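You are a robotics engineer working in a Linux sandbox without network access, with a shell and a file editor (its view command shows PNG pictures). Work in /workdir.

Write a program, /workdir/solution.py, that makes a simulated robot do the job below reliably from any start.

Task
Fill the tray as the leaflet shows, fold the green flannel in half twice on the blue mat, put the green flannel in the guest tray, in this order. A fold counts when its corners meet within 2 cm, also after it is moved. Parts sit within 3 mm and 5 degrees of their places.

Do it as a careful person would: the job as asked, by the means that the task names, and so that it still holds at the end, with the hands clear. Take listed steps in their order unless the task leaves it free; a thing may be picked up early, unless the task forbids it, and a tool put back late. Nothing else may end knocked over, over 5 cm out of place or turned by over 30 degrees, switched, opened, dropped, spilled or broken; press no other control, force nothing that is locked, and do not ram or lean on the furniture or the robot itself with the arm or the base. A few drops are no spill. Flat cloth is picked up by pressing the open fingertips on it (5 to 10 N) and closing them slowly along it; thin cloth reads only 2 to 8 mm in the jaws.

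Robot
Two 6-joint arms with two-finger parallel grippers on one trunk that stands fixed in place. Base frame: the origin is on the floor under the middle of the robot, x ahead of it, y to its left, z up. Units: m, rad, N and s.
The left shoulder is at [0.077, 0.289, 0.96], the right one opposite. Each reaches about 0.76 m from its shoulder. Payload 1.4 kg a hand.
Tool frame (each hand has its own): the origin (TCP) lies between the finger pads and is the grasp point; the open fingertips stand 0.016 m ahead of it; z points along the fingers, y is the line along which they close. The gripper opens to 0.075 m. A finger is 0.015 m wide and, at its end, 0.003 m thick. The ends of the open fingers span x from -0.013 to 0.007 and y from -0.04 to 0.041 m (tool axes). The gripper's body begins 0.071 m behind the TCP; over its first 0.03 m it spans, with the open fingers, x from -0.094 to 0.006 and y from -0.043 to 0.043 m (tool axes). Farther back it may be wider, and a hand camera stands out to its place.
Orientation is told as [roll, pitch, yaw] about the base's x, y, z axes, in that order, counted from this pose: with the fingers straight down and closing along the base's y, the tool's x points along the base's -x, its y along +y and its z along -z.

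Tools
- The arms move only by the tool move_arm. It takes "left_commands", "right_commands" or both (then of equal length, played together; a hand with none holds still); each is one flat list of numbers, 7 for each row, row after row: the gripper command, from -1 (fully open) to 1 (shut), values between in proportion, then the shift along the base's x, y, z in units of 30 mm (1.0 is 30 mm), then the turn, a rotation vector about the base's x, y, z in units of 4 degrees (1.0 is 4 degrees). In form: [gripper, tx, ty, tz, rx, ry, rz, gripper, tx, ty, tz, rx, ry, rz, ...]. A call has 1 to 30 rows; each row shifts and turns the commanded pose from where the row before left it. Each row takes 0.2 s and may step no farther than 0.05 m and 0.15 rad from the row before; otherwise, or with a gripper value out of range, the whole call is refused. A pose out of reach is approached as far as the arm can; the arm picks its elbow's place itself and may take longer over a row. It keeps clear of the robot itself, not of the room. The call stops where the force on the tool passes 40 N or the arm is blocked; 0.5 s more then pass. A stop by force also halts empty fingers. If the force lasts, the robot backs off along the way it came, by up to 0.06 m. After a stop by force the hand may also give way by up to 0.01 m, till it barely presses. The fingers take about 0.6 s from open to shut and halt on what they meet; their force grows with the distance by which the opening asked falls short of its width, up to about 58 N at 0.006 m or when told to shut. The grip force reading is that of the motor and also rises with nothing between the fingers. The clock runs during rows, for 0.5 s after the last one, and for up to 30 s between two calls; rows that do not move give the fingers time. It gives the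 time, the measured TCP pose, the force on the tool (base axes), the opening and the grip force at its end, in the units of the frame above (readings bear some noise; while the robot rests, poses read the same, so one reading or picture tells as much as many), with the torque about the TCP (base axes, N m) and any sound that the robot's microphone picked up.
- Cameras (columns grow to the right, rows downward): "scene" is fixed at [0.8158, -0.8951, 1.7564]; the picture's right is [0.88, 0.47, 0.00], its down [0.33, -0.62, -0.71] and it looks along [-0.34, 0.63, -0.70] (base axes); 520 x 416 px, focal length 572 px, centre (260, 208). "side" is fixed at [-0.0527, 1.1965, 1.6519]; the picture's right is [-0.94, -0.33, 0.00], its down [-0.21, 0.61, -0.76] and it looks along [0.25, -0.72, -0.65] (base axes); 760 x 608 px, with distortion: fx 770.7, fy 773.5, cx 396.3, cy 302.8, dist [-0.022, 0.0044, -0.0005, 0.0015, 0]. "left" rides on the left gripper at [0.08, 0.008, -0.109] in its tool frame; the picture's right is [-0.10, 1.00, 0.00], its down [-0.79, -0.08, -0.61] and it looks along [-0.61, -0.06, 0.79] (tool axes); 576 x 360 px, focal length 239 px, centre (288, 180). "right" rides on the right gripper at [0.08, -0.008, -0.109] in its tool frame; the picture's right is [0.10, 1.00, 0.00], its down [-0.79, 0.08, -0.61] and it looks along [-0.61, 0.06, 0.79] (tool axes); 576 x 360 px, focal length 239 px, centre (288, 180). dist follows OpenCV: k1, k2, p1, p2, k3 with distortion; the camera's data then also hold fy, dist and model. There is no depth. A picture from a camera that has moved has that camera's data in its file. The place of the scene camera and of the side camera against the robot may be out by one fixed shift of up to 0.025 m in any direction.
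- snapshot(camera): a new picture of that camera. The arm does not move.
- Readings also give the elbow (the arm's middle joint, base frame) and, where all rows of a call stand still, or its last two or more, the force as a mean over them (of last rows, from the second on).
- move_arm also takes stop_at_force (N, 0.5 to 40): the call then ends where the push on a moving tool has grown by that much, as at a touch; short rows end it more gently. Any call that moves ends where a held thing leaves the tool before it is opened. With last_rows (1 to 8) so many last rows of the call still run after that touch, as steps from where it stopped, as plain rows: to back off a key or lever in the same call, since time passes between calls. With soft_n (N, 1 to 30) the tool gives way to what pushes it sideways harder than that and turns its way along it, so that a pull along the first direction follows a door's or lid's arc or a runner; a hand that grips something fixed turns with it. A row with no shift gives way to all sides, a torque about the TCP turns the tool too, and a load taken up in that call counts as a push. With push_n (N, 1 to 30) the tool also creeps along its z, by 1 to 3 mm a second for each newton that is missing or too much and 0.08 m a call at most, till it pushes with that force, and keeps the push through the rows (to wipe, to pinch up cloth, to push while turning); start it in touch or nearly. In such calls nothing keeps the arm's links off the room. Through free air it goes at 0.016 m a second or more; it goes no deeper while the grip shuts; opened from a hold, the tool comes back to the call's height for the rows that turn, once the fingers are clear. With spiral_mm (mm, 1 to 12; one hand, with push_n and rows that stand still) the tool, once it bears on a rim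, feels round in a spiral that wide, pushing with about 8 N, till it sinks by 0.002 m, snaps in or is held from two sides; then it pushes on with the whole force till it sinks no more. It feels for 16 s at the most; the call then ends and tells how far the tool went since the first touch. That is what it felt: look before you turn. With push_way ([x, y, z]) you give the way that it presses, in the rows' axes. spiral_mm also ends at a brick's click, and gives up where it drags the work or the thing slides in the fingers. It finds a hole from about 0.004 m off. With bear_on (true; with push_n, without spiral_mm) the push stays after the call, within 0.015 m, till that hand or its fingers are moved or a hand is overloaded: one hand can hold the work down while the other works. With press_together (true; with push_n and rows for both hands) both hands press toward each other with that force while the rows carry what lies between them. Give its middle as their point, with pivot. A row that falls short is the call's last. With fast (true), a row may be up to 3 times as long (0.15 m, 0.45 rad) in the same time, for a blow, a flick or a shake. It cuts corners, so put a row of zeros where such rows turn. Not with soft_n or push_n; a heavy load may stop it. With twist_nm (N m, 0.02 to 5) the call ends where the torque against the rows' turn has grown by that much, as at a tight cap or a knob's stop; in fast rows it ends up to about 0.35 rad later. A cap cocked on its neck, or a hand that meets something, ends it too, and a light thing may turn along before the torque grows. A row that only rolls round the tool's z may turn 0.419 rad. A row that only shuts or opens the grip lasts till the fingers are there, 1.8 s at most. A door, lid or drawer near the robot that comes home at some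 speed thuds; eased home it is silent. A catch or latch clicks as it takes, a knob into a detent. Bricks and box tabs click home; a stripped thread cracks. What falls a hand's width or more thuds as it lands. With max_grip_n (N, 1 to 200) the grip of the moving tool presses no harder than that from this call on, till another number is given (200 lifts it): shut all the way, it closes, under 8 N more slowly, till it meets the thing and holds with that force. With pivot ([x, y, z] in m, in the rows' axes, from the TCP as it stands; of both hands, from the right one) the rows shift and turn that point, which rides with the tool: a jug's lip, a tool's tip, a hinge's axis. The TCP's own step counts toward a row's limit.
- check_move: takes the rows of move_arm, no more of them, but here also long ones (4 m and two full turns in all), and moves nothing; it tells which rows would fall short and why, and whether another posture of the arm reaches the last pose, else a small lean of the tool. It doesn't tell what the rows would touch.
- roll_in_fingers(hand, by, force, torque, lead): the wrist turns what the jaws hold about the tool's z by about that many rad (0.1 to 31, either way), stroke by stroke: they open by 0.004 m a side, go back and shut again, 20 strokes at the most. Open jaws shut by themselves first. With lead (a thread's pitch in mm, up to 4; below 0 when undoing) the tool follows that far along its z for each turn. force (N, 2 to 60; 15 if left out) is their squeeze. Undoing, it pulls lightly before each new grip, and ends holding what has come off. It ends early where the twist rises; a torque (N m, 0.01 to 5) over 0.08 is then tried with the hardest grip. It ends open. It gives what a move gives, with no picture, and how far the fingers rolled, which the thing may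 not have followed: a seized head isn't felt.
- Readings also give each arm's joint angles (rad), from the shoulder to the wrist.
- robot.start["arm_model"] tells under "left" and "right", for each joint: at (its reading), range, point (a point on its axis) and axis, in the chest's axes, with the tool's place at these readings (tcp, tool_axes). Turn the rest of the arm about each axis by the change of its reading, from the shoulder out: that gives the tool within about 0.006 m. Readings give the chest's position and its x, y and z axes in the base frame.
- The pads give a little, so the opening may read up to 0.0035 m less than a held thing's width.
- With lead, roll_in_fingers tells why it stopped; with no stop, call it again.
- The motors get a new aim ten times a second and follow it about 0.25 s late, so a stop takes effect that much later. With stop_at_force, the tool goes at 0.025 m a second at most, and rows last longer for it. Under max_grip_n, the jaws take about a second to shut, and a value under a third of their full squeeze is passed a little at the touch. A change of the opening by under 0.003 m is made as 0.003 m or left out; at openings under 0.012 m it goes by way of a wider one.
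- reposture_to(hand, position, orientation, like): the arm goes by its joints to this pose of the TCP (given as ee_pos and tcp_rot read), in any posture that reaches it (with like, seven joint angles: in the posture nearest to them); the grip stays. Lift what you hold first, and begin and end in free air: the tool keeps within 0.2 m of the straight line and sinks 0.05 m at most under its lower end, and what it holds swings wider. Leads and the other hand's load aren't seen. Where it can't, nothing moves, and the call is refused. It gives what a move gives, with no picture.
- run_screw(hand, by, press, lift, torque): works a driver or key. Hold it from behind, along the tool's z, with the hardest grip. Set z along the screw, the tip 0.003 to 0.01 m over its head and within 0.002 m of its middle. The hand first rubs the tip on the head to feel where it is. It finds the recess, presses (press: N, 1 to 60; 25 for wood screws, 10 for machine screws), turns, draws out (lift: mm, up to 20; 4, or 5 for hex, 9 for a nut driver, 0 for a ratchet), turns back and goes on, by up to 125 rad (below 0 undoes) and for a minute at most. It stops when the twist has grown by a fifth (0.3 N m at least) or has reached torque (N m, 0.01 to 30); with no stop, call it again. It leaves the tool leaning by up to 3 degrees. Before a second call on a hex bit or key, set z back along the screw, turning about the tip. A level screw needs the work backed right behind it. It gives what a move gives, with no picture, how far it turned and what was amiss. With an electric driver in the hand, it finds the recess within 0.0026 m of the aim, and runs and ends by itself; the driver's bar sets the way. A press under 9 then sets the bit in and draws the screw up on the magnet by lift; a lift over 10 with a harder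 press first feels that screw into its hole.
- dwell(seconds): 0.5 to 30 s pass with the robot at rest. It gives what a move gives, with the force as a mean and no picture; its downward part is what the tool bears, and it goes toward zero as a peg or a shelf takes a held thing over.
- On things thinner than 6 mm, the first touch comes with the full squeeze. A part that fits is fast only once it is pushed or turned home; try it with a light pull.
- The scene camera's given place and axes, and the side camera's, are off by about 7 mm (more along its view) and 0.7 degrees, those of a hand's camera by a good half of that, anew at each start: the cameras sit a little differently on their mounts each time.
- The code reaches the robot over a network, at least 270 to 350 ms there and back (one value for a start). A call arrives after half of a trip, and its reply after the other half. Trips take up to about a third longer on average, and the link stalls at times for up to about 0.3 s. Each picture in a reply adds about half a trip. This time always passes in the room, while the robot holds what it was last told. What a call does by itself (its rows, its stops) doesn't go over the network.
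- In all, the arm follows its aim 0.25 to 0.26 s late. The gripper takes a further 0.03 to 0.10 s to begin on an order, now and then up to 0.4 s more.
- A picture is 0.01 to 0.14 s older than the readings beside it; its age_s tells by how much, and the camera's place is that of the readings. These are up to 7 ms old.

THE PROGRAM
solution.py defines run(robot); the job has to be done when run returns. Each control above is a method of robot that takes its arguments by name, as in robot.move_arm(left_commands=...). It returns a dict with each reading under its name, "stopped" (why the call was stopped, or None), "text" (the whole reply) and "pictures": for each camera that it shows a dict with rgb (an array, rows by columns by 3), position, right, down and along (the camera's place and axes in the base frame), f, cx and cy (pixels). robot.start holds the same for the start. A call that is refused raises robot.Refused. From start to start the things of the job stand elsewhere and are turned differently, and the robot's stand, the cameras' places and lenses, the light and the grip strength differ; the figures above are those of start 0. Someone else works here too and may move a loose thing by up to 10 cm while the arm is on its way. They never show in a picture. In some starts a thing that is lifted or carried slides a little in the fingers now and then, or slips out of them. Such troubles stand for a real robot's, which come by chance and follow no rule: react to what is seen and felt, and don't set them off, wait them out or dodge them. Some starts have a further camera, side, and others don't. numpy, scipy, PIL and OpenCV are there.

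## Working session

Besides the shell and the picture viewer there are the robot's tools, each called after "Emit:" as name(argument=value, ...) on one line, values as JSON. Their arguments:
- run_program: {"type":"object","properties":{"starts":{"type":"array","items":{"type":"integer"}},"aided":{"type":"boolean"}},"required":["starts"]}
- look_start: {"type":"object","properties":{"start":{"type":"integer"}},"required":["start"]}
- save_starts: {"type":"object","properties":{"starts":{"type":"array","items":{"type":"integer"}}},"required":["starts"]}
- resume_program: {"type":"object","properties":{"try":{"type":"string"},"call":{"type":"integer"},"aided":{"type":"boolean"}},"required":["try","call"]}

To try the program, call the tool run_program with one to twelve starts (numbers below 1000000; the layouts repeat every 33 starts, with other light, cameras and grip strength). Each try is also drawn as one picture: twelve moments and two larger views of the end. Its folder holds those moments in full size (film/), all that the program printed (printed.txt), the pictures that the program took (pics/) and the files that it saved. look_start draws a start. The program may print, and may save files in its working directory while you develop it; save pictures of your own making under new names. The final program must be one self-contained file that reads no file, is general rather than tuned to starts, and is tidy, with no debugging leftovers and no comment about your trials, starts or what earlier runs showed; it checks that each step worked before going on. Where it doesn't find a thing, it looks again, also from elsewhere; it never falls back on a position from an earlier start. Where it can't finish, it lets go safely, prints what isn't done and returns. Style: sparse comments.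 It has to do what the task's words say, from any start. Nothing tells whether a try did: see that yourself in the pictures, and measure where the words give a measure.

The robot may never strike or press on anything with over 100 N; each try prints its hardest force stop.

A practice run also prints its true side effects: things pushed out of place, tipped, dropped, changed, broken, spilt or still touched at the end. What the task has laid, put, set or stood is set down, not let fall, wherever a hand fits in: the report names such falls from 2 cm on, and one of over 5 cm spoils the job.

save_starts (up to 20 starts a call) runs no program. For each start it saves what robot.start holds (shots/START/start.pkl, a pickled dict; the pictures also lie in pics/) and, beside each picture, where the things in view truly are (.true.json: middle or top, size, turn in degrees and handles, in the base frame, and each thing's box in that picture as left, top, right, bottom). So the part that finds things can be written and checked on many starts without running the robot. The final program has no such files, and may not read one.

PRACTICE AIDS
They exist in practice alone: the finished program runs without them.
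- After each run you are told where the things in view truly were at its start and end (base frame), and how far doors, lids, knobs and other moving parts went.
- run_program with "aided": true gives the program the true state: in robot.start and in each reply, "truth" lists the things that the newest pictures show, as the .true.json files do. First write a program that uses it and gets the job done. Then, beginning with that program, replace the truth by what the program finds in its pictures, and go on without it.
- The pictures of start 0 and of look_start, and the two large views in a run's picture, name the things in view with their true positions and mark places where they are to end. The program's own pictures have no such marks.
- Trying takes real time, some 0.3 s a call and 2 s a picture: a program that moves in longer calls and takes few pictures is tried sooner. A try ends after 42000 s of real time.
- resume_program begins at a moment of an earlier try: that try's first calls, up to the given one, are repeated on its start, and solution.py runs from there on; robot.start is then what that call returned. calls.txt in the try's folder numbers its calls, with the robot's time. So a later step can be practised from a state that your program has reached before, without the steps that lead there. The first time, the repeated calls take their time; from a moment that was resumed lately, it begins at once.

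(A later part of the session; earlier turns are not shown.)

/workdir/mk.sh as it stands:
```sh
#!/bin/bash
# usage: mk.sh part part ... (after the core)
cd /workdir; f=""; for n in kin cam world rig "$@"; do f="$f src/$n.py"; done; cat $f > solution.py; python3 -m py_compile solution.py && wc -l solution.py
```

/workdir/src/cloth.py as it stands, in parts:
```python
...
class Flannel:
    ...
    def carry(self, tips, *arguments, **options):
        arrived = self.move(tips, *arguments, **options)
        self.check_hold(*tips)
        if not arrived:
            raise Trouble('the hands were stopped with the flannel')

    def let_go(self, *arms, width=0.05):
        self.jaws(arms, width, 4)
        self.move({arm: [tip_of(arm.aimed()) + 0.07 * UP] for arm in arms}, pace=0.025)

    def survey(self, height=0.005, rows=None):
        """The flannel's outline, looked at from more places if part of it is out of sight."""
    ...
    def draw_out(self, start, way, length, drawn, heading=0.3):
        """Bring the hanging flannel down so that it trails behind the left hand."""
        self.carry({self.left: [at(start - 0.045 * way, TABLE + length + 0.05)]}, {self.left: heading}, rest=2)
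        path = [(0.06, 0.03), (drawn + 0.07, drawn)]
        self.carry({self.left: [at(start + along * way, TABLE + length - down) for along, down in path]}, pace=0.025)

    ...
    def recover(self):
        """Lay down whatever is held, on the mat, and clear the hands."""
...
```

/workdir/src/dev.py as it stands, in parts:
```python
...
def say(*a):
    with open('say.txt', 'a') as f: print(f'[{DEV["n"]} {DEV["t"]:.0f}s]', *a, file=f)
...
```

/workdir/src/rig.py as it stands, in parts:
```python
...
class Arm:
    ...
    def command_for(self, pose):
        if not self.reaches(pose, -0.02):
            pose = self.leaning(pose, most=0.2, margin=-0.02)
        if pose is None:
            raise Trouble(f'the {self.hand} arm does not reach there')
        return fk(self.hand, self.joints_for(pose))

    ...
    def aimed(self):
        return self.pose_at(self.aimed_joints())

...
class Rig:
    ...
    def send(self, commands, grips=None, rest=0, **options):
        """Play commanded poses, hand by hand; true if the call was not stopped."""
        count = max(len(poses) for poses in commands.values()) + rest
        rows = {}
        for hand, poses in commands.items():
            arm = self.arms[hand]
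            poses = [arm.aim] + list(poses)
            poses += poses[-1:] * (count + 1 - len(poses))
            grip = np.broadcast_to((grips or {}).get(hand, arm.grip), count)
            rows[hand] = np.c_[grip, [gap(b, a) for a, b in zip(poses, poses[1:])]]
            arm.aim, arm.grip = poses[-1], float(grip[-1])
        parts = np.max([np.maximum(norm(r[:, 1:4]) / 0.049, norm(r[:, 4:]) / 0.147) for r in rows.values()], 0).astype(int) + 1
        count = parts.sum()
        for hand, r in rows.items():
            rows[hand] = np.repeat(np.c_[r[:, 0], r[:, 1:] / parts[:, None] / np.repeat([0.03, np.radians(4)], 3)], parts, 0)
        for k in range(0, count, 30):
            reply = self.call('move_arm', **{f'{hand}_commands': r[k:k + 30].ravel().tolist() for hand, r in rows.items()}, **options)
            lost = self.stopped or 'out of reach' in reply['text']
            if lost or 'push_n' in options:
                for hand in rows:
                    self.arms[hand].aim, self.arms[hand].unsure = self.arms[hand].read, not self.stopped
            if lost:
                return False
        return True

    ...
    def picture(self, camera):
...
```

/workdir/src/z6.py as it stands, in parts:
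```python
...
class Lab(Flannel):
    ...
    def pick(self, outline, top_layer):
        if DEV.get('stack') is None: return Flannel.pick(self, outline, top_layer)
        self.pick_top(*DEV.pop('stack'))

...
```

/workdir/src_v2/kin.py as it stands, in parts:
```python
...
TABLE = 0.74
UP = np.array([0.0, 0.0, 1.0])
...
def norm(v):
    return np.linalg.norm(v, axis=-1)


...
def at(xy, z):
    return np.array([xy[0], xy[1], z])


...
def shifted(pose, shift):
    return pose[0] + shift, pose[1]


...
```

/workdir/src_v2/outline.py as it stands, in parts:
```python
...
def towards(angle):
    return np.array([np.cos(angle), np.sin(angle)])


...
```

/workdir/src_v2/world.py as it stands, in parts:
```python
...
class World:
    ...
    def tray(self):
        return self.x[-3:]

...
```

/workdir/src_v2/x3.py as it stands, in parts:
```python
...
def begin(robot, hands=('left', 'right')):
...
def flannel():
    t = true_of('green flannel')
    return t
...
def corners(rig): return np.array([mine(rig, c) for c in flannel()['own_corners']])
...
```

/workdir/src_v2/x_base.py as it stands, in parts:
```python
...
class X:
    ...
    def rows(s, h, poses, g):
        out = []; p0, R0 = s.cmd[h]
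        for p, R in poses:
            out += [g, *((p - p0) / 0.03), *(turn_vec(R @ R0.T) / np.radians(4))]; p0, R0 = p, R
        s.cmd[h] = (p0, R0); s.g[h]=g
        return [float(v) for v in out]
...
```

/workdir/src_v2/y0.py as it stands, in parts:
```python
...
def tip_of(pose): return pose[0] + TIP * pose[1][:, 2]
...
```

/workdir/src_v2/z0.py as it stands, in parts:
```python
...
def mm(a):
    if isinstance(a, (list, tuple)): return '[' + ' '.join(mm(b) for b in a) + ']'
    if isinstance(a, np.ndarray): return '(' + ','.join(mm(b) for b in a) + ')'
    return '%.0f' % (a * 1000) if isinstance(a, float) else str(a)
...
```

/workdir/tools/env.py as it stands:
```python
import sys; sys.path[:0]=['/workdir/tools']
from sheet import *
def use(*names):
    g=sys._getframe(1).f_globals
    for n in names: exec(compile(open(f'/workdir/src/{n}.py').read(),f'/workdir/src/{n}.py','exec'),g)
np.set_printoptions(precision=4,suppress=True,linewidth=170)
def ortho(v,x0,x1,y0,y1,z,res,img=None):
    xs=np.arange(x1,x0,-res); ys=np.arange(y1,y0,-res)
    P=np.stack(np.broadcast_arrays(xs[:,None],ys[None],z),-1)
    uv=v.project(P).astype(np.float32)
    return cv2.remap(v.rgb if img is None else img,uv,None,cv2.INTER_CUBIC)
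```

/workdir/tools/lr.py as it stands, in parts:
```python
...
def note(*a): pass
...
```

```bash
cd /workdir
for s in 0 2 4 5; do echo == $s; grep -E "SURVEY|length|tail|apex|TROUBLE|top taken|STOP|station" runs/039_start$s/say.txt | cut -c1-200 | head -48; done; which gcc cc g++ clang tcc; python -c "import mujoco" ; python -c "import numba"
```

```text
== 0
[28 53s] station [0.3325 0.197 ] [0.2725 0.145 ]
[32 59s] SURVEY None 226 | T ((597,283,8),(508,253,3),(555,227,20),(447,427,4)) open 0.22
[41 93s] length 319 False | T ((406,300,253),(305,307,152),(401,214,357),(427,310,460)) open 0.12 | l 3 (56,48,-5) w5.0
[45 106s] tail (-28,51) (887,462) True 1111100 | T ((509,231,3),(303,247,7),(499,244,48),(561,347,112)) open 0.26 | l 3 (51,43,-39) w5.0
[51 119s] tail taken | T ((501,233,3),(328,254,22),(501,250,47),(561,347,112)) open 0.24 | l 3 (51,42,-39) w5.0 | r 1 (-1,1,4) w4.7
[58 137s] apex (86,176) (961,-276) True | T ((417,372,11),(511,223,119),(561,378,3),(545,529,3)) open 0.35 | r 1 (-4,4,3) w4.5
[64 152s] apex taken | T ((445,368,32),(511,222,119),(551,375,3),(545,529,3)) open 0.34 | l 0 (1,6,16) w3.7 | r 1 (-4,3,3) w4.5
[74 191s] SURVEY [(357,183) (343,499)] 706 | T ((549,451,38),(515,165,6),(357,182,3),(341,499,3)) open 0.67
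[235 537s] top taken w 3.7
[239 554s] length 352 True | T ((375,233,438),(341,234,229),(447,222,101),(371,233,215)) open 0.13 | l 0 (4,-24,-30) w3.5
[243 567s] tail (15,-77) (832,554) False 1111111 | T ((491,288,156),(385,250,18),(373,109,33),(388,238,11)) open 0.23 | l 0 (-17,-20,-29) w3.5
[249 590s] tail (-0,13) (805,593) True 1111000 | T ((507,326,156),(404,245,24),(333,211,3),(395,277,14)) open 0.23 | l 0 (8,-25,-28) w3.5
[255 604s] tail taken | T ((508,326,156),(395,247,19),(358,208,16),(387,277,14)) open 0.23 | l 0 (9,-26,-28) w3.5 | r 2 (3,-11,0) w3.5
[262 624s] apex (99,88) (955,296) True | T ((601,559,12),(525,288,70),(513,211,116),(516,281,67)) open 0.29 | r 2 (-4,-9,-2) w3.5
[262 624s] TROUBLE the left hand cannot pinch the flannel where it lies [spread take_apex take] | T ((601,559,12),(525,288,70),(513,211,116),(516,281,67)) open 0.29 | r 2 (-4,-9,-2) w3.5
[271 648s] SURVEY None 331 | T ((512,488,15),(309,255,5),(357,204,20),(321,244,12)) open 0.32
[280 683s] length 334 False | T ((458,238,110),(361,195,298),(392,262,496),(306,303,241)) open 0.11 | l 2 (23,3,28) w7.3
[284 696s] tail (30,-58) (496,868) True 1111110 | T ((361,136,5),(406,243,31),(544,310,172),(432,237,8)) open 0.27 | l 2 (35,2,7) w7.0
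[290 711s] tail taken | T ((360,130,11),(409,221,41),(544,311,172),(435,234,8)) open 0.26 | l 2 (35,2,7) w7.0 | r 0 (-9,-35,-7) w4.0
[297 730s] apex (118,242) (821,-571) False | T ((542,174,18),(451,455,3),(569,518,3),(504,290,12)) open 0.32 | r 0 (28,-46,-100) w3.7
[303 743s] apex taken | T ((546,175,17),(475,431,12),(554,518,3),(507,288,11)) open 0.3 | l 1 (6,11,-1) w4.3 | r 0 (32,-45,-101) w3.7
[313 772s] SURVEY None 341 | T ((497,214,3),(536,481,24),(521,515,7),(502,305,6)) open 0.3
[317 786s] STOP stopped in row 6 (left hand): the held thing left the tool; the commanded pose is now the measured one [] {'left': array([0.551, 0.25 , 0.755])}
[323 805s] length 280 True | T ((477,276,419),(398,230,204),(367,282,178),(360,229,361)) open 0.14 | l 3 (-11,-26,-99) w6.0
[323 805s] TROUBLE no corner hangs clear [spread] | T ((477,276,419),(398,230,204),(367,282,178),(360,229,361)) open 0.14 | l 3 (-11,-26,-99) w6.0
[334 827s] SURVEY None 439 | T ((595,402,3),(516,242,3),(425,257,15),(496,387,20)) open 0.41
[343 862s] length 295 False | T ((460,305,393),(423,209,194),(352,241,159),(366,248,332)) open 0.14 | l 0 (86,47,-64) w8.0
[347 875s] tail (-14,-47) (737,676) False 1111111 | T ((550,330,8),(410,109,3),(317,143,17),(460,225,31)) open 0.3 | l 0 (40,26,-109) w8.0
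[353 899s] tail (57,-57) (289,957) False 1111111 | T ((517,384,8),(441,198,3),(381,133,18),(501,264,39)) open 0.24 | l 3 (-22,-74,-80) w7.5
[359 924s] tail (15,-2) (211,978) True 1111100 | T ((521,362,6),(348,196,3),(274,255,10),(402,312,56)) open 0.26 | l 3 (-77,-70,-64) w7.3
[363 937s] STOP stopped in row 9 (right hand): the held thing left the tool; the commanded pose is now the measured one [] {'left': array([0.48 , 0.381, 0.86 ]), 'right': array([0.363, 0.246, 0.75 ])}
[366 940s] tail taken | T ((524,362,6),(332,210,16),(280,234,8),(400,310,58)) open 0.26 | l 3 (-79,-72,-62) w7.3 | r 1 (-11,-4,6) w3.5
[373 960s] apex (24,122) (981,195) True | T ((526,453,7),(508,206,116),(355,318,3),(516,332,8)) open 0.42 | r 1 (-5,-10,4) w3.5
[379 972s] apex taken | T ((528,451,10),(509,205,116),(381,313,13),(505,330,8)) open 0.44 | l 2 (-2,-7,2) w3.5 | r 1 (-5,-10,4) w3.5
[389 1006s] SURVEY [(336,210) (350,522)] 820 | T ((335,207,12),(533,183,3),(493,480,8),(348,521,3)) open 0.77
[452 1157s] STOP None ["left hand out of reach, approached as far as the arm can: row 2 (row 2: the arm would meet the robot's body; short by 0.003 m and 0.0 rad)"] {'left': array([0.29 , 0.216, 0.744
== 2
[28 54s] station [0.295 0.15 ] [0.2275 0.0918]
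[32 60s] SURVEY None 239 | T ((545,264,14),(485,196,4),(536,201,21),(347,315,3)) open 0.23
[41 90s] length 271 False | T ((313,197,252),(418,201,175),(344,249,358),(328,197,459)) open 0.12 | l 3 (-9,-18,-7) w7.1
[41 90s] TROUBLE no corner hangs clear [spread] | T ((313,197,252),(418,201,175),(344,249,358),(328,197,459)) open 0.12 | l 3 (-9,-18,-7) w7.1
[52 117s] SURVEY None 485 | T ((326,335,22),(437,157,3),(447,433,3),(466,433,24)) open 0.43
[61 145s] length 304 True | T ((315,226,293),(308,189,401),(328,242,210),(384,242,150)) open 0.15 | l 1 (-27,-26,-64) w4.3
[65 158s] tail (15,33) (978,208) True 1111100 | T ((409,315,3),(414,234,95),(309,183,4),(345,105,7)) open 0.34 | l 1 (-56,-25,-40) w4.3
[66 160s] STOP None ['right hand out of reach, approached as far as the arm can: row 6 (row 6: the arm would meet the other arm; short by 0.009 m and 0.07 rad)'] {'left': array([0.47 , 0.259, 0.875])}
[67 161s] STOP None ['right hand out of reach, approached as far as the arm can: row 1 (row 1: the arm would meet the other arm; short by 0.005 m and 0.017 rad)'] {'left': array([0.47 , 0.259, 0.875])
[68 162s] STOP None ['right hand out of reach, approached as far as the arm can: row 2 (row 2: the arm would meet the other arm; short by 0.008 m and 0.017 rad)'] {'left': array([0.47 , 0.259, 0.875])
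[70 168s] STOP None ['right hand out of reach, approached as far as the arm can: row 1 (row 1: the arm would meet the other arm; short by 0.005 m and 0.017 rad)'] {'left': array([0.47 , 0.259, 0.875])
[70 168s] TROUBLE the flannel is not in the fingers [spread take_tail take] | T ((409,315,3),(414,234,95),(309,183,4),(345,105,7)) open 0.34 | l 1 (-56,-25,-40) w4.3 | r 2 (-12,18,-80) w0.0
[74 174s] STOP None ['right hand out of reach, approached as far as the arm can: row 2 (row 2: the arm would meet the other arm; short by 0.026 m and 0.035 rad)'] {'left': array([0.47 , 0.259, 0.875])
[75 175s] STOP None ['right hand out of reach, approached as far as the arm can: row 1 (row 1: the arm would meet the other arm; short by 0.007 m and 0.0 rad)'] {'left': array([0.47 , 0.259, 0.875])}
[77 178s] STOP None ['right hand out of reach, approached as far as the arm can: row 1 (row 1: the arm would meet the other arm; short by 0.006 m and 0.0 rad)'] {'left': array([0.47 , 0.259, 0.875])}
[78 179s] STOP None ['right hand out of reach, approached as far as the arm can: row 1 (row 1: the arm would meet the other arm; short by 0.007 m and 0.0 rad)'] {'left': array([0.47 , 0.259, 0.875])}
[80 181s] STOP None ['right hand out of reach, approached as far as the arm can: row 1 (row 1: the arm would meet the other arm; short by 0.008 m and 0.017 rad)'] {'left': array([0.47 , 0.259, 0.875])
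[81 182s] STOP None ['right hand out of reach, approached as far as the arm can: row 1 (row 1: the arm would meet the other arm; short by 0.007 m and 0.0 rad)'] {'left': array([0.47 , 0.259, 0.875])}
[89 198s] SURVEY None 401 | T ((411,316,3),(380,263,8),(309,183,4),(345,105,7)) open 0.38
[98 226s] length 352 False | T ((379,197,107),(284,211,287),(275,188,435),(344,254,172)) open 0.11 | l 2 (-61,-26,-30) w4.0
[102 239s] tail (69,-90) (169,986) True 0111111 | T ((342,86,3),(522,309,3),(412,218,184),(325,172,10)) open 0.27 | l 2 (-59,-41,-1) w3.7
[105 242s] tail (59,-53) (970,245) True 1111111 | T ((352,95,3),(544,324,3),(438,248,181),(353,182,26)) open 0.28 | l 2 (-63,-37,-4) w3.7
[111 260s] tail taken | T ((381,96,13),(540,322,3),(436,252,190),(349,185,28)) open 0.25 | l 2 (-65,-33,6) w3.7 | r 0 (-1,-1,-1) w7.1
[118 284s] apex (59,92) (913,407) True | T ((478,176,114),(384,394,3),(532,362,28),(352,243,3)) open 0.41 | r 0 (-3,4,-1) w6.5
[118 284s] TROUBLE the left hand cannot pinch the flannel where it lies [spread take_apex take] | T ((478,176,114),(384,394,3),(532,362,28),(352,243,3)) open 0.41 | r 0 (-3,4,-1) w6.5
[127 318s] SURVEY None 290 | T ((300,163,9),(294,272,3),(411,379,3),(339,165,3)) open 0.28
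[131 327s] STOP stopped in row 2 (left hand): the held thing left the tool; the commanded pose is now the measured one [] {'left': array([0.313, 0.197, 0.759])}
[137 346s] length 196 True | T ((284,204,429),(382,257,437),(425,276,286),(326,188,426)) open 0.1 | l 3 (-6,-25,-31) w16.1
[137 346s] TROUBLE no corner hangs clear [spread] | T ((284,204,429),(382,257,437),(425,276,286),(326,188,426)) open 0.1 | l 3 (-6,-25,-31) w16.1
[148 368s] SURVEY None 250 | T ((446,455,21),(511,402,3),(433,294,3),(464,424,31)) open 0.23
[157 397s] TROUBLE the flannel does not hang from the hand [spread hanging_length] | T ((359,250,472),(377,241,421),(320,208,354),(343,237,498)) open 0.14 | l 0 (23,33,12) w9.3
[168 424s] SURVEY None 265 | T ((514,493,25),(490,449,2),(402,393,3),(519,469,54)) open 0.23
[177 454s] TROUBLE the flannel does not hang from the hand [spread hanging_length] | T ((349,260,487),(350,250,444),(336,249,380),(348,250,521)) open 0.15 | l 1 (16,31,-12) w9.9
[188 476s] SURVEY None 271 | T ((533,513,34),(501,476,8),(418,466,3),(542,484,67)) open 0.22
[197 510s] length 340 False | T ((340,212,127),(398,285,377),(369,287,441),(394,226,150)) open 0.1 | l 2 (34,73,-22) w6.2
[201 522s] tail (-36,30) (989,-147) True 1111111 | T ((296,100,3),(503,283,35),(530,283,93),(331,152,3)) open 0.25 | l 2 (62,22,-74) w5.9
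[207 540s] tail taken | T ((291,105,3),(491,281,34),(525,279,88),(318,160,2)) open 0.21 | l 2 (56,18,-79) w5.9 | r 3 (27,-11,-12) w8.4
[214 559s] apex (142,197) (994,-108) False | T ((464,117,88),(431,353,8),(452,415,4),(463,167,81)) open 0.3 | r 3 (-16,-7,-30) w7.7
[220 577s] apex taken | T ((463,117,87),(456,340,8),(446,398,13),(465,165,81)) open 0.29 | l 1 (-4,0,-3) w7.1 | r 3 (-16,-8,-30) w7.7
[230 616s] SURVEY None 270 | T ((478,127,17),(459,412,28),(472,474,21),(474,202,21)) open 0.26
[239 644s] length 229 True | T ((340,191,447),(339,270,267),(358,316,225),(356,223,454)) open 0.12 | l 0 (7,-21,-15) w12.1
[239 644s] TROUBLE no corner hangs clear [spread] | T ((340,191,447),(339,270,267),(358,316,225),(356,223,454)) open 0.12 | l 0 (7,-21,-15) w12.1
[250 666s] SURVEY None 385 | T ((480,520,44),(364,342,11),(344,317,3),(501,469,22)) open 0.34
[259 699s] length 217 False | T ((402,249,299),(332,210,332),(339,180,285),(402,206,247)) open 0.14 | l 1 (-4,-4,-129) w7.4
[259 699s] TROUBLE no corner hangs clear [spread] | T ((402,249,299),(332,210,332),(339,180,285),(402,206,247)) open 0.14 | l 1 (-4,-4,-129) w7.4
[270 726s] SURVEY None 379 | T ((476,325,6),(410,365,8),(392,316,3),(487,242,8)) open 0.35
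[274 737s] STOP stopped in row 7 (left hand): the held thing left the tool; the commanded pose is now the measured one [] {'left': array([0.449, 0.394, 0.754])}
[280 756s] length 274 True | T ((328,202,195),(321,207,430),(290,241,407),(367,163,209)) open 0.14 | l 1 (-9,-5,-32) w7.1
== 4
[28 55s] station [0.3342 0.15  ] [0.2742 0.0516]
[32 62s] SURVEY None 239 | T ((618,181,9),(533,139,3),(589,125,12),(445,286,3)) open 0.21
[41 96s] length 322 False | T ((415,211,183),(319,229,152),(406,204,326),(406,269,411)) open 0.14 | l 3 (32,57,-56) w6.1
[45 109s] tail (40,-30) (815,580) True 1111111 | T ((428,106,3),(305,157,6),(505,251,12),(579,321,86)) open 0.25 | l 3 (68,61,-67) w6.1
[51 132s] tail taken | T ((428,100,15),(305,158,6),(520,239,11),(584,317,85)) open 0.25 | l 3 (73,57,-68) w6.1 | r 0 (27,-31,-5) w4.0
[58 151s] apex (59,55) (965,261) False | T ((520,139,109),(395,194,14),(535,276,3),(515,404,4)) open 0.26 | r 0 (4,-36,-5) w4.0
[58 151s] TROUBLE the left hand cannot pinch the flannel where it lies [spread take_apex take] | T ((520,139,109),(395,194,14),(535,276,3),(515,404,4)) open 0.26 | r 0 (4,-36,-5) w4.0
[67 182s] SURVEY None 260 | T ((338,171,23),(337,310,7),(372,371,3),(392,251,2)) open 0.26
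[71 192s] STOP stopped in row 2 (left hand): the held thing left the tool; the commanded pose is now the measured one [] {'left': array([0.39 , 0.213, 0.761])}
[77 210s] length 199 True | T ((358,163,428),(349,190,262),(398,222,257),(440,187,392)) open 0.12 | l 0 (-14,-50,-26) w10.4
[77 210s] TROUBLE no corner hangs clear [spread] | T ((358,163,428),(349,190,262),(398,222,257),(440,187,392)) open 0.12 | l 0 (-14,-50,-26) w10.4
[88 233s] SURVEY None 343 | T ((521,411,58),(431,305,3),(452,279,3),(571,377,5)) open 0.29
[97 272s] length 340 False | T ((362,198,411),(372,257,157),(372,186,130),(356,180,371)) open 0.09 | l 0 (-11,-16,-47) w2.9
[101 284s] tail (18,-68) (545,838) True 1111111 | T ((479,249,129),(346,176,3),(355,82,4),(468,231,78)) open 0.32 | l 0 (-32,-11,-36) w2.9
[107 299s] tail taken | T ((478,249,129),(346,178,4),(368,103,12),(464,206,91)) open 0.32 | l 0 (-33,-11,-36) w2.9 | r 2 (-3,4,0) w2.9
[114 319s] apex (-18,117) (979,204) True | T ((518,514,3),(319,268,4),(521,182,115),(659,350,3)) open 0.63 | r 2 (1,7,1) w2.9
[120 336s] apex taken | T ((509,508,4),(344,272,16),(521,182,115),(660,349,3)) open 0.64 | l 1 (1,2,5) w5.4 | r 2 (1,8,1) w2.9
[130 376s] SURVEY [(306,142) (326,458)] 874 | T ((329,460,3),(527,449,6),(532,138,9),(307,143,3)) open 0.81
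[201 548s] TROUBLE the left hand cannot pinch the flannel where it lies [one_round lift_packet take] | T ((286,125,11),(275,134,20),(290,141,3),(297,149,8)) open 0.28
[212 568s] SURVEY None 239 | T ((286,125,11),(275,134,20),(290,141,3),(297,149,8)) open 0.28
[221 596s] TROUBLE the flannel does not hang from the hand [spread hanging_length] | T ((373,160,335),(348,142,347),(365,190,319),(370,176,350)) open 0.15 | l 3 (-1,-40,-104) w11.5
[232 619s] SURVEY None 276 | T ((480,313,19),(453,330,24),(472,317,7),(487,339,15)) open 0.25
[241 653s] length 217 False | T ((318,176,411),(314,223,436),(324,269,307),(332,241,294)) open 0.14 | l 1 (-59,12,-20) w7.2
[241 653s] TROUBLE no corner hangs clear [spread] | T ((318,176,411),(314,223,436),(324,269,307),(332,241,294)) open 0.14 | l 1 (-59,12,-20) w7.2
[252 681s] SURVEY None 374 | T ((470,491,5),(494,510,4),(450,377,5),(439,339,3)) open 0.35
[261 716s] length 343 True | T ((427,235,198),(422,253,96),(348,184,231),(369,181,406)) open 0.15 | l 3 (-3,-31,-49) w2.5
[265 728s] tail (-5,-16) (483,876) True 1111111 | T ((461,151,15),(337,131,18),(504,130,3),(496,222,126)) open 0.32 | l 3 (-14,-37,-41) w2.5
[271 748s] tail taken | T ((455,139,3),(343,155,27),(510,125,3),(499,220,129)) open 0.31 | l 3 (-11,-39,-38) w2.5 | r 1 (6,1,16) w6.5
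[278 768s] apex (138,126) (1000,26) False | T ((627,229,31),(515,172,131),(504,311,3),(568,402,16)) open 0.35 | r 1 (-6,2,16) w6.1
[278 768s] TROUBLE the left hand cannot pinch the flannel where it lies [spread take_apex take] | T ((627,229,31),(515,172,131),(504,311,3),(568,402,16)) open 0.35 | r 1 (-6,2,16) w6.1
[287 794s] SURVEY None 320 | T ((324,111,4),(356,171,76),(474,242,7),(365,356,9)) open 0.32
[296 821s] length 247 False | T ((337,222,433),(367,229,493),(433,165,235),(417,291,257)) open 0.11 | l 0 (-32,11,-20) w7.2
[296 821s] TROUBLE no corner hangs clear [spread] | T ((337,222,433),(367,229,493),(433,165,235),(417,291,257)) open 0.11 | l 0 (-32,11,-20) w7.2
[307 849s] SURVEY None 359 | T ((507,469,11),(612,503,3),(557,199,3),(447,294,3)) open 0.35
[316 879s] length 316 True | T ((328,242,468),(424,269,416),(302,232,160),(310,191,240)) open 0.11 | l 0 (-43,28,12) w7.9
[320 892s] tail (-42,-16) (996,87) True 1111111 | T ((483,282,173),(527,312,74),(294,136,6),(388,106,21)) open 0.29 | l 0 (-30,22,35) w7.9
[326 910s] tail taken | T ((483,283,173),(525,313,73),(322,138,16),(377,119,16)) open 0.26 | l 0 (-30,23,35) w7.9 | r 2 (3,10,5) w5.4
[333 928s] apex (160,225) (980,-198) False | T ((570,338,46),(495,415,12),(521,180,122),(634,298,7)) open 0.25 | r 2 (-1,9,5) w5.0
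[339 948s] apex taken | T ((569,341,44),(488,393,16),(521,180,122),(636,292,7)) open 0.26 | l 1 (-37,28,4) w6.8 | r 2 (-1,8,6) w5.0
[349 987s] SURVEY None 619 | T ((489,461,3),(488,413,27),(516,167,11),(377,224,3)) open 0.56
[358 1018s] length 337 False | T ((431,200,166),(407,262,101),(462,171,289),(352,163,420)) open 0.15 | l 3 (-19,-48,-36) w4.0
[362 1030s] tail (-32,-2) (563,827) True 1111111 | T ((364,115,13),(308,145,12),(583,201,8),(493,208,135)) open 0.32 | l 3 (-22,-50,-25) w4.0
[368 1050s] tail taken | T ((361,104,21),(323,169,24),(581,215,8),(490,212,132)) open 0.28 | l 3 (-25,-46,-28) w4.0 | r 1 (-3,5,11) w8.6
[375 1074s] apex (137,203) (978,-211) True | T ((588,142,3),(516,180,120),(476,353,3),(603,353,10)) open 0.31 | r 1 (-4,7,10) w7.6
[381 1090s] apex taken | T ((588,138,3),(516,180,120),(505,340,9),(602,346,11)) open 0.3 | l 2 (2,-1,-2) w7.2 | r 1 (-4,7,10) w7.9
[391 1126s] SURVEY None 453 | T ((415,185,11),(501,175,12),(512,406,44),(442,466,6)) open 0.44
[400 1164s] length 322 False | T ((322,220,408),(387,250,179),(443,233,118),(426,228,294)) open 0.15 | l 0 (-51,7,-48) w4.0
[404 1176s] tail (82,-97) (29,1000) True 1111111 | T ((449,282,153),(371,169,14),(370,105,3),(453,222,6)) open 0.3 | l 0 (-64,22,7) w4.0
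== 5
[28 54s] station [0.3512 0.2097] [0.3312 0.1977]
[32 60s] SURVEY None 273 | T ((611,495,3),(550,369,3),(602,390,23),(429,485,3)) open 0.26
[41 90s] length 370 False | T ((383,317,89),(381,287,202),(399,277,483),(475,225,269)) open 0.12 | l 2 (7,6,18) w3.3
[45 103s] tail (-13,1) (879,476) True 1111100 | T ((339,214,4),(431,254,13),(542,323,213),(604,290,3)) open 0.35 | l 2 (16,4,12) w3.3
[51 122s] tail taken | T ((360,222,14),(421,247,13),(542,324,213),(599,293,3)) open 0.33 | l 2 (15,5,12) w3.3 | r 0 (-1,6,2) w3.9
[58 146s] apex (117,146) (993,119) False | T ((536,240,113),(569,292,63),(587,580,36),(528,431,3)) open 0.36 | r 0 (-0,8,3) w2.5
[64 160s] apex taken | T ((537,240,114),(572,292,63),(584,579,38),(527,426,3)) open 0.36 | l 3 (37,69,-9) w7.6 | r 0 (0,8,4) w2.5
[74 189s] SURVEY None 564 | T ((471,317,9),(380,267,5),(381,499,13),(525,466,8)) open 0.52
[83 229s] length 337 False | T ((391,312,176),(347,288,418),(418,298,288),(465,292,114)) open 0.15 | l 1 (-46,17,-50) w5.3
[87 241s] tail (71,-117) (8,1000) True 0000100 | T ((362,198,9),(479,363,164),(525,384,3),(390,129,11)) open 0.33 | l 1 (-48,43,-4) w5.3
[90 246s] tail (83,3) (200,980) False 1000000 | T ((411,246,3),(520,402,151),(536,441,3),(416,163,20)) open 0.32 | l 1 (-54,36,-14) w5.3
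[96 269s] tail (-42,-49) (752,660) False 1111111 | T ((292,239,2),(431,282,165),(372,313,16),(308,159,7)) open 0.32 | l 1 (-55,-36,-3) w5.3
[102 295s] tail (-48,-47) (591,806) False 1111111 | T ((373,278,3),(523,422,171),(508,316,3),(312,145,31)) open 0.43 | l 1 (8,66,3) w5.0
[108 314s] tail taken | T ((372,278,3),(523,422,170),(508,316,3),(336,160,10)) open 0.4 | l 1 (8,66,2) w5.0 | r 3 (15,-19,-1) w6.1
[115 334s] apex (20,150) (999,-32) True | T ((372,361,3),(574,411,43),(502,379,3),(532,215,105)) open 0.49 | r 3 (-4,-20,-7) w4.3
[121 352s] apex taken | T ((396,358,15),(562,397,41),(493,376,3),(533,214,105)) open 0.47 | l 0 (-1,3,1) w4.8 | r 3 (-3,-20,-7) w4.3
[131 381s] SURVEY None 800 | T ((521,499,9),(329,492,3),(337,178,3),(519,194,9)) open 0.77
[140 412s] length 373 False | T ((393,278,471),(480,285,232),(424,302,74),(405,284,209)) open 0.13 | l 0 (4,6,6) w8.5
[144 424s] tail (-13,-42) (677,736) False 1111110 | T ((535,325,210),(404,329,9),(344,162,3),(481,208,9)) open 0.28 | l 0 (7,5,5) w8.5
[150 448s] tail (-31,2) (894,449) True 1111100 | T ((537,358,208),(379,353,28),(329,197,3),(486,264,3)) open 0.3 | l 0 (-1,9,3) w7.9
[156 472s] tail taken | T ((537,359,208),(369,341,20),(350,204,11),(487,265,3)) open 0.28 | l 0 (-1,10,4) w7.9 | r 2 (7,-12,-1) w6.6
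[163 491s] apex (76,185) (980,-200) True | T ((597,563,15),(495,296,35),(534,222,114),(427,394,5)) open 0.34 | r 2 (-1,-10,-4) w6.1
[169 509s] apex taken | T ((598,559,13),(487,293,40),(534,221,114),(452,387,15)) open 0.33 | l 3 (0,-0,1) w5.0 | r 2 (-1,-11,-3) w6.1
[179 538s] SURVEY None 825 | T ((339,483,8),(370,169,3),(550,220,8),(532,496,9)) open 0.79
[188 573s] length 319 False | T ((329,317,319),(393,300,123),(407,286,217),(400,283,479)) open 0.14 | l 3 (8,10,12) w6.1
[192 586s] tail (-17,-54) (664,748) True 1111111 | T ((450,342,19),(330,139,24),(415,191,9),(543,324,157)) open 0.3 | l 3 (15,7,7) w4.6
[198 601s] tail taken | T ((456,349,17),(357,171,33),(417,189,18),(543,324,157)) open 0.27 | l 3 (15,6,7) w4.6 | r 1 (4,-6,13) w4.0
[205 625s] apex (117,129) (954,-298) False | T ((506,334,26),(525,226,120),(518,307,3),(621,541,14)) open 0.26 | r 1 (-10,-10,8) w4.0
[211 644s] apex taken | T ((498,327,31),(526,225,120),(509,323,2),(611,529,14)) open 0.26 | l 0 (7,0,17) w7.0 | r 1 (-9,-10,9) w4.0
[221 688s] SURVEY None 383 | T ((581,480,32),(562,240,54),(513,436,16),(377,513,4)) open 0.35
[230 725s] length 307 False | T ((437,309,210),(328,350,231),(401,305,418),(479,218,269)) open 0.13 | l 2 (10,34,-47) w3.6
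[234 738s] tail (37,-97) (-29,1000) True 0011000 | T ((398,119,14),(393,279,3),(521,342,92),(498,265,3)) open 0.29 | l 2 (-5,25,-48) w3.4
[237 742s] tail (39,-11) (787,617) False 1110000 | T ((462,144,28),(406,312,3),(559,374,89),(529,280,3)) open 0.29 | l 2 (0,27,-48) w3.4
[243 766s] tail (-30,-14) (806,592) False 1111110 | T ((369,169,13),(354,183,12),(490,368,80),(402,312,4)) open 0.27 | l 2 (-11,41,-60) w2.9
[249 791s] tail (-12,-78) (570,822) False 1100000 | T ((352,168,3),(407,233,4),(572,308,76),(508,285,3)) open 0.34 | l 2 (50,-29,-65) w2.9
[255 811s] tail taken | T ((357,171,14),(406,234,4),(571,309,75),(509,285,3)) open 0.31 | l 2 (49,-29,-65) w2.9 | r 0 (5,3,-3) w10.9
[262 831s] apex (88,136) (996,-86) False | T ((548,235,105),(490,270,6),(569,536,5),(494,365,3)) open 0.37 | r 0 (13,2,-3) w10.0
[266 843s] STOP stopped in row 9 (left hand): the held thing left the tool; the commanded pose is now the measured one [] {'left': array([0.47 , 0.337, 0.746]), 'right': array([0.53 , 0.233, 0.844])}
[269 846s] apex taken | T ((544,235,100),(475,282,4),(551,535,5),(493,364,6)) open 0.35 | l 3 (33,21,-5) w4.3 | r 0 (14,2,-4) w10.0
[279 891s] SURVEY None 439 | T ((577,249,19),(541,430,10),(500,526,6),(459,234,9)) open 0.41
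[288 924s] length 184 True | T ((433,188,294),(422,304,384),(374,259,356),(430,225,287)) open 0.14 | l 1 (34,30,-78) w8.1
[288 924s] TROUBLE no corner hangs clear [spread] | T ((433,188,294),(422,304,384),(374,259,356),(430,225,287)) open 0.14 | l 1 (34,30,-78) w8.1
[299 946s] SURVEY None 345 | T ((593,291,17),(515,425,23),(466,469,4),(534,318,3)) open 0.31
[308 980s] length 265 False | T ((466,217,228),(350,250,350),(314,247,313),(419,294,197)) open 0.13 | l 1 (-37,-28,-113) w6.6
[308 980s] TROUBLE no corner hangs clear [spread] | T ((466,217,228),(350,250,350),(314,247,313),(419,294,197)) open 0.13 | l 1 (-37,-28,-113) w6.6
[319 1002s] SURVEY None 444 | T ((535,269,18),(451,455,12),(390,499,6),(459,294,3)) open 0.42
[328 1039s] length 382 True | T ((446,283,474),(360,183,236),(375,311,77),(395,318,187)) open 0.13 | l 0 (57,9,13) w3.7
[332 1052s] tail (3,15) (996,93) True 1111100 | T ((584,325,203),(448,217,24),(362,225,5),(491,259,3)) open 0.23 | l 0 (59,5,-8) w3.6which: no gcc in (/usr/local/sbin:/usr/local/bin:/usr/sbin:/usr/bin:/sbin:/bin)
which: no cc in (/usr/local/sbin:/usr/local/bin:/usr/sbin:/usr/bin:/sbin:/bin)
which: no g++ in (/usr/local/sbin:/usr/local/bin:/usr/sbin:/usr/bin:/sbin:/bin)
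which: no clang in (/usr/local/sbin:/usr/local/bin:/usr/sbin:/usr/bin:/sbin:/bin)
which: no tcc in (/usr/local/sbin:/usr/local/bin:/usr/sbin:/usr/bin:/sbin:/bin)
Traceback (most recent call last):
  File "<string>", line 1, in <module>
    import numba
ModuleNotFoundError: No module named 'numba'
```

```bash
cd /workdir/tools; python vw.py 039_start2 30,32,39,41,50,52,61,65,87,89,98,102,105,111,118,127,137,146,148,157,168,177,188,197
```

```text
[30, 32, 50, 52, 65, 87, 89, 102, 105, 111, 118, 127, 146, 148, 168, 188]
```

View /workdir/v/a.png

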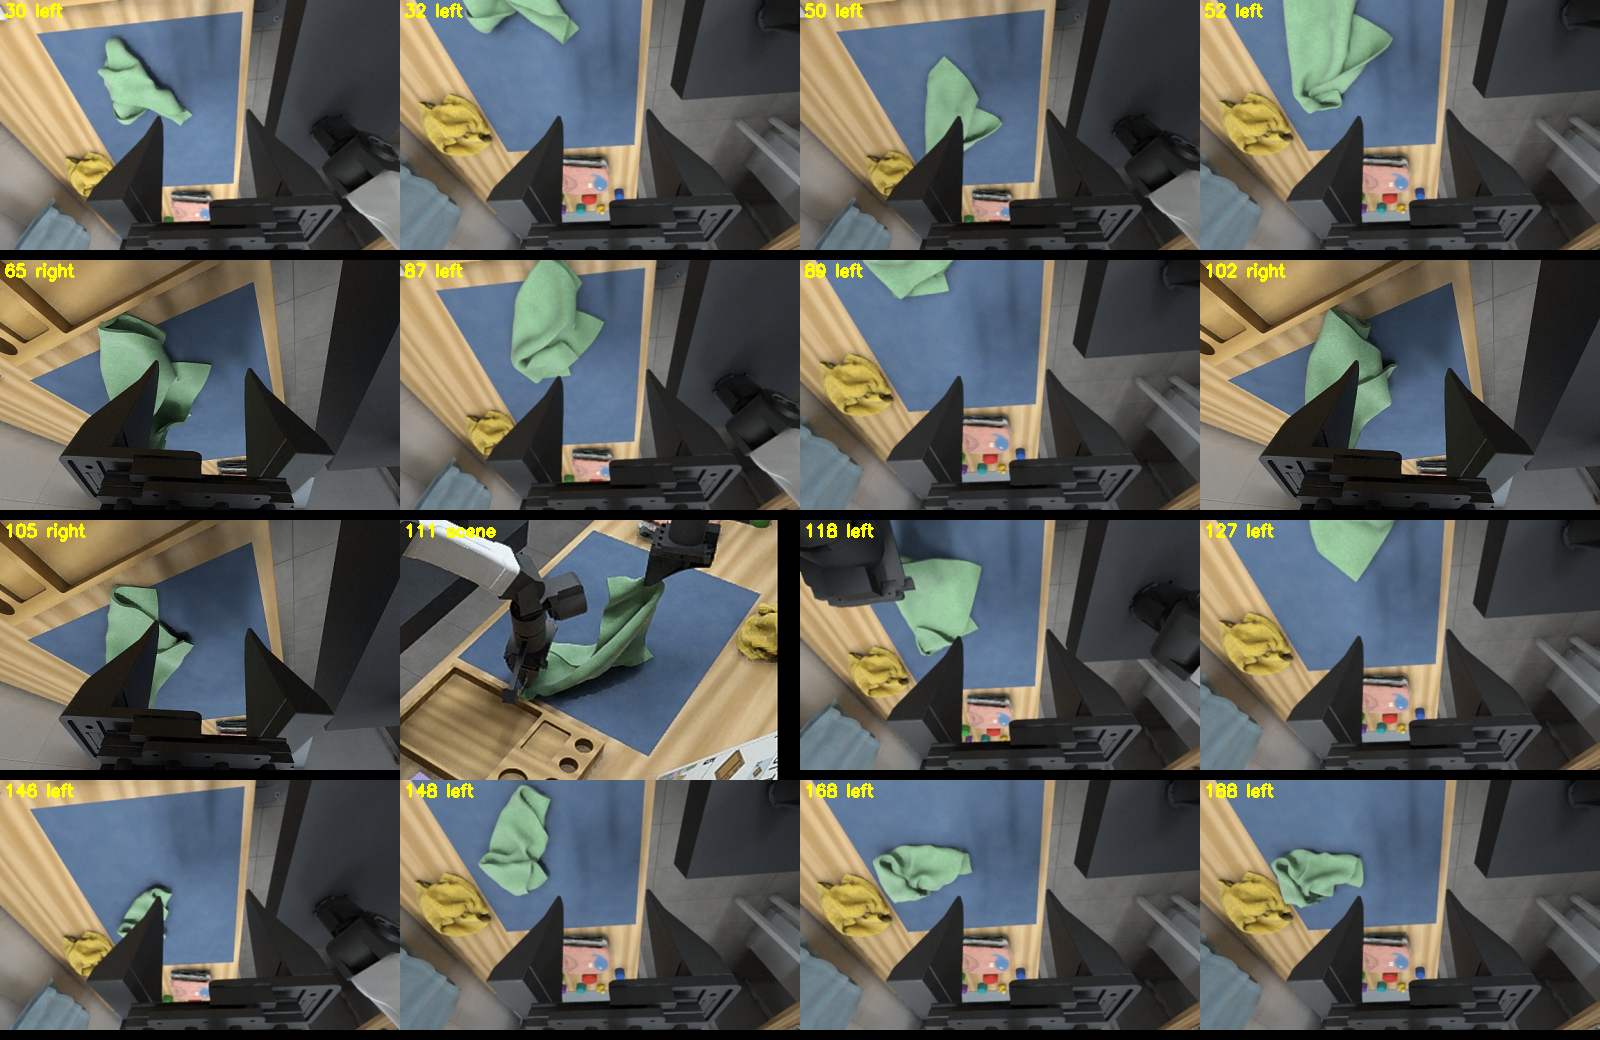

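```bash
cd /workdir; python - <<'E'
import re
s=open('src/rig.py').read()
s=s.replace("""        parts = np.max([np.maximum(norm(r[:, 1:4]) / 0.049, norm(r[:, 4:]) / 0.147) for r in rows.values()], 0).astype(int) + 1
""","""        sizes = np.max([np.maximum(norm(r[:, 1:4]) / 0.049, norm(r[:, 4:]) / 0.147) for r in rows.values()], 0)
        parts = (sizes / (3 if options.get('fast') else 1)).astype(int) + 1
""")
open('src/rig.py','w').write(s)
E
cat > src/z7.py <<'E'

TUNE = {}
def shake(f, arms, offsets):
    rig = f.rig
    base = {arm: arm.aimed() for arm in arms}
    return rig.send({arm.hand: [arm.command_for(shifted(base[arm], np.array(o, float))) for o in list(offsets) + [(0, 0, 0)]] for arm in arms}, rest=5, fast=True)
def run(robot):
    rig = begin(robot); f = Flannel(rig); left = f.left
    for k in range(2):
        try:
            f.pick(f.survey(), False)
            spot = np.array([max(f.mat_corner[0] + 0.12, 0.36), f.mat_corner[1] + 0.22])
            f.carry({left: [tip_of(left.aimed()) + 0.1 * UP, at(tip_of(left.aimed()), TABLE + 0.33), at(spot, TABLE + 0.47)]}, {left: 0.3}, rest=4)
            def show(tag):
                rig.picture('scene'); c = corners(rig) - tip_of(left.pose)
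                say(tag, 'w%.1f' % (left.opening * 1000), mm(c), 'd', mm(norm(c)), flannel().get('lies_open'))
            show('hang')
            a = 0.06
            for tag, offs in (('y', [(0, a, 0), (0, -a, 0)] * 3), ('z', [(0, 0, 0.05), (0, 0, -0.05)] * 3), ('x', [(a, 0, 0), (-a, 0, 0)] * 3),
                              ('circle', [(0.07 * np.cos(t), 0.07 * np.sin(t), 0) for t in np.arange(9) * 2 * np.pi / 3])):
                shake(f, [left], offs); show('shaken ' + tag)
            f.draw_out(f.station + [0.02, 0.02], towards(1.0), 0.33, 0.3); f.let_go(left)
        except Trouble as e:
            note('TROUBLE', f, str(e)); f.recover()
E
./mk.sh setup outline cloth z0 z7 dev; cat tools/m1.py
```

```text
1699 solution.py
from mock import *
import traceback
for L in LAYOUTS:
    robot, rig = make(L); f = S.Lab(rig); print(L, f.station)
    S.corners = lambda rig: np.zeros((4, 3))
    def t(name, fn):
        t0 = robot.t
        try: fn()
        except S.Trouble as e:
            print('  ', name, 'TROUBLE', e, [x.name for x in traceback.extract_tb(e.__traceback__)[2:5]]); f.recover()
    b = np.array([[max(f.mat_corner[0] + .045, .305) - .005, f.station[1] + .01]] * 2) + [[0, 0], [0, .31]]
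    for arm, s in ((f.right, 0), (f.left, 1)): rig.travel(arm, f.hold(arm, S.at(b[s], .83), S.ACROSS))
    t('pat', lambda: f.press({f.right: b[0] + [.03, .012], f.left: b[1] + [.03, -.025]}, .008)); rig.park(f.right)
    for k, side in ((1, -1), (0, 1)):
        t('peek', lambda: f.peek(b[k], np.array([1., side]), 'x'))
        t('slide', lambda: f.press({f.left: b[k] + .011 * np.array([1, side])}, .008, shift=np.array([-.01, 0])))
    q = b[0] + np.array([[0, 0], [.158, 0], [.158, .158], [0, .158]])
    for style, d in [('edge', 0.075), ('edge', 0.022), ('corner', 0.0)]:
        for release in ('plain', 'rolled'):
            for bay in (0, 1):
                c = np.array(L) + S.BAY if bay else np.maximum(f.station + [0.085, 0.1], [0.39, 0])
                t(f'{style} {d} {release} {bay}', lambda: (f.lift_packet(q, d, style), f.lay_packet(c, 0.0 if bay and style != 'corner' else S.ACROSS, d, style, release)))
    c = np.array(L) + S.BAY + [-.079, .079]
    t('peek bay', lambda: f.peek(c, np.array([1., -1]), 'bay'))
    t('top bay', lambda: f.pick_top(c, (S.AHEAD, -S.LEFT)))
print(open('say.txt').read().count('\n')); os.system('grep peek say.txt | cut -d" " -f4- | tr "\n" "|"')
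```

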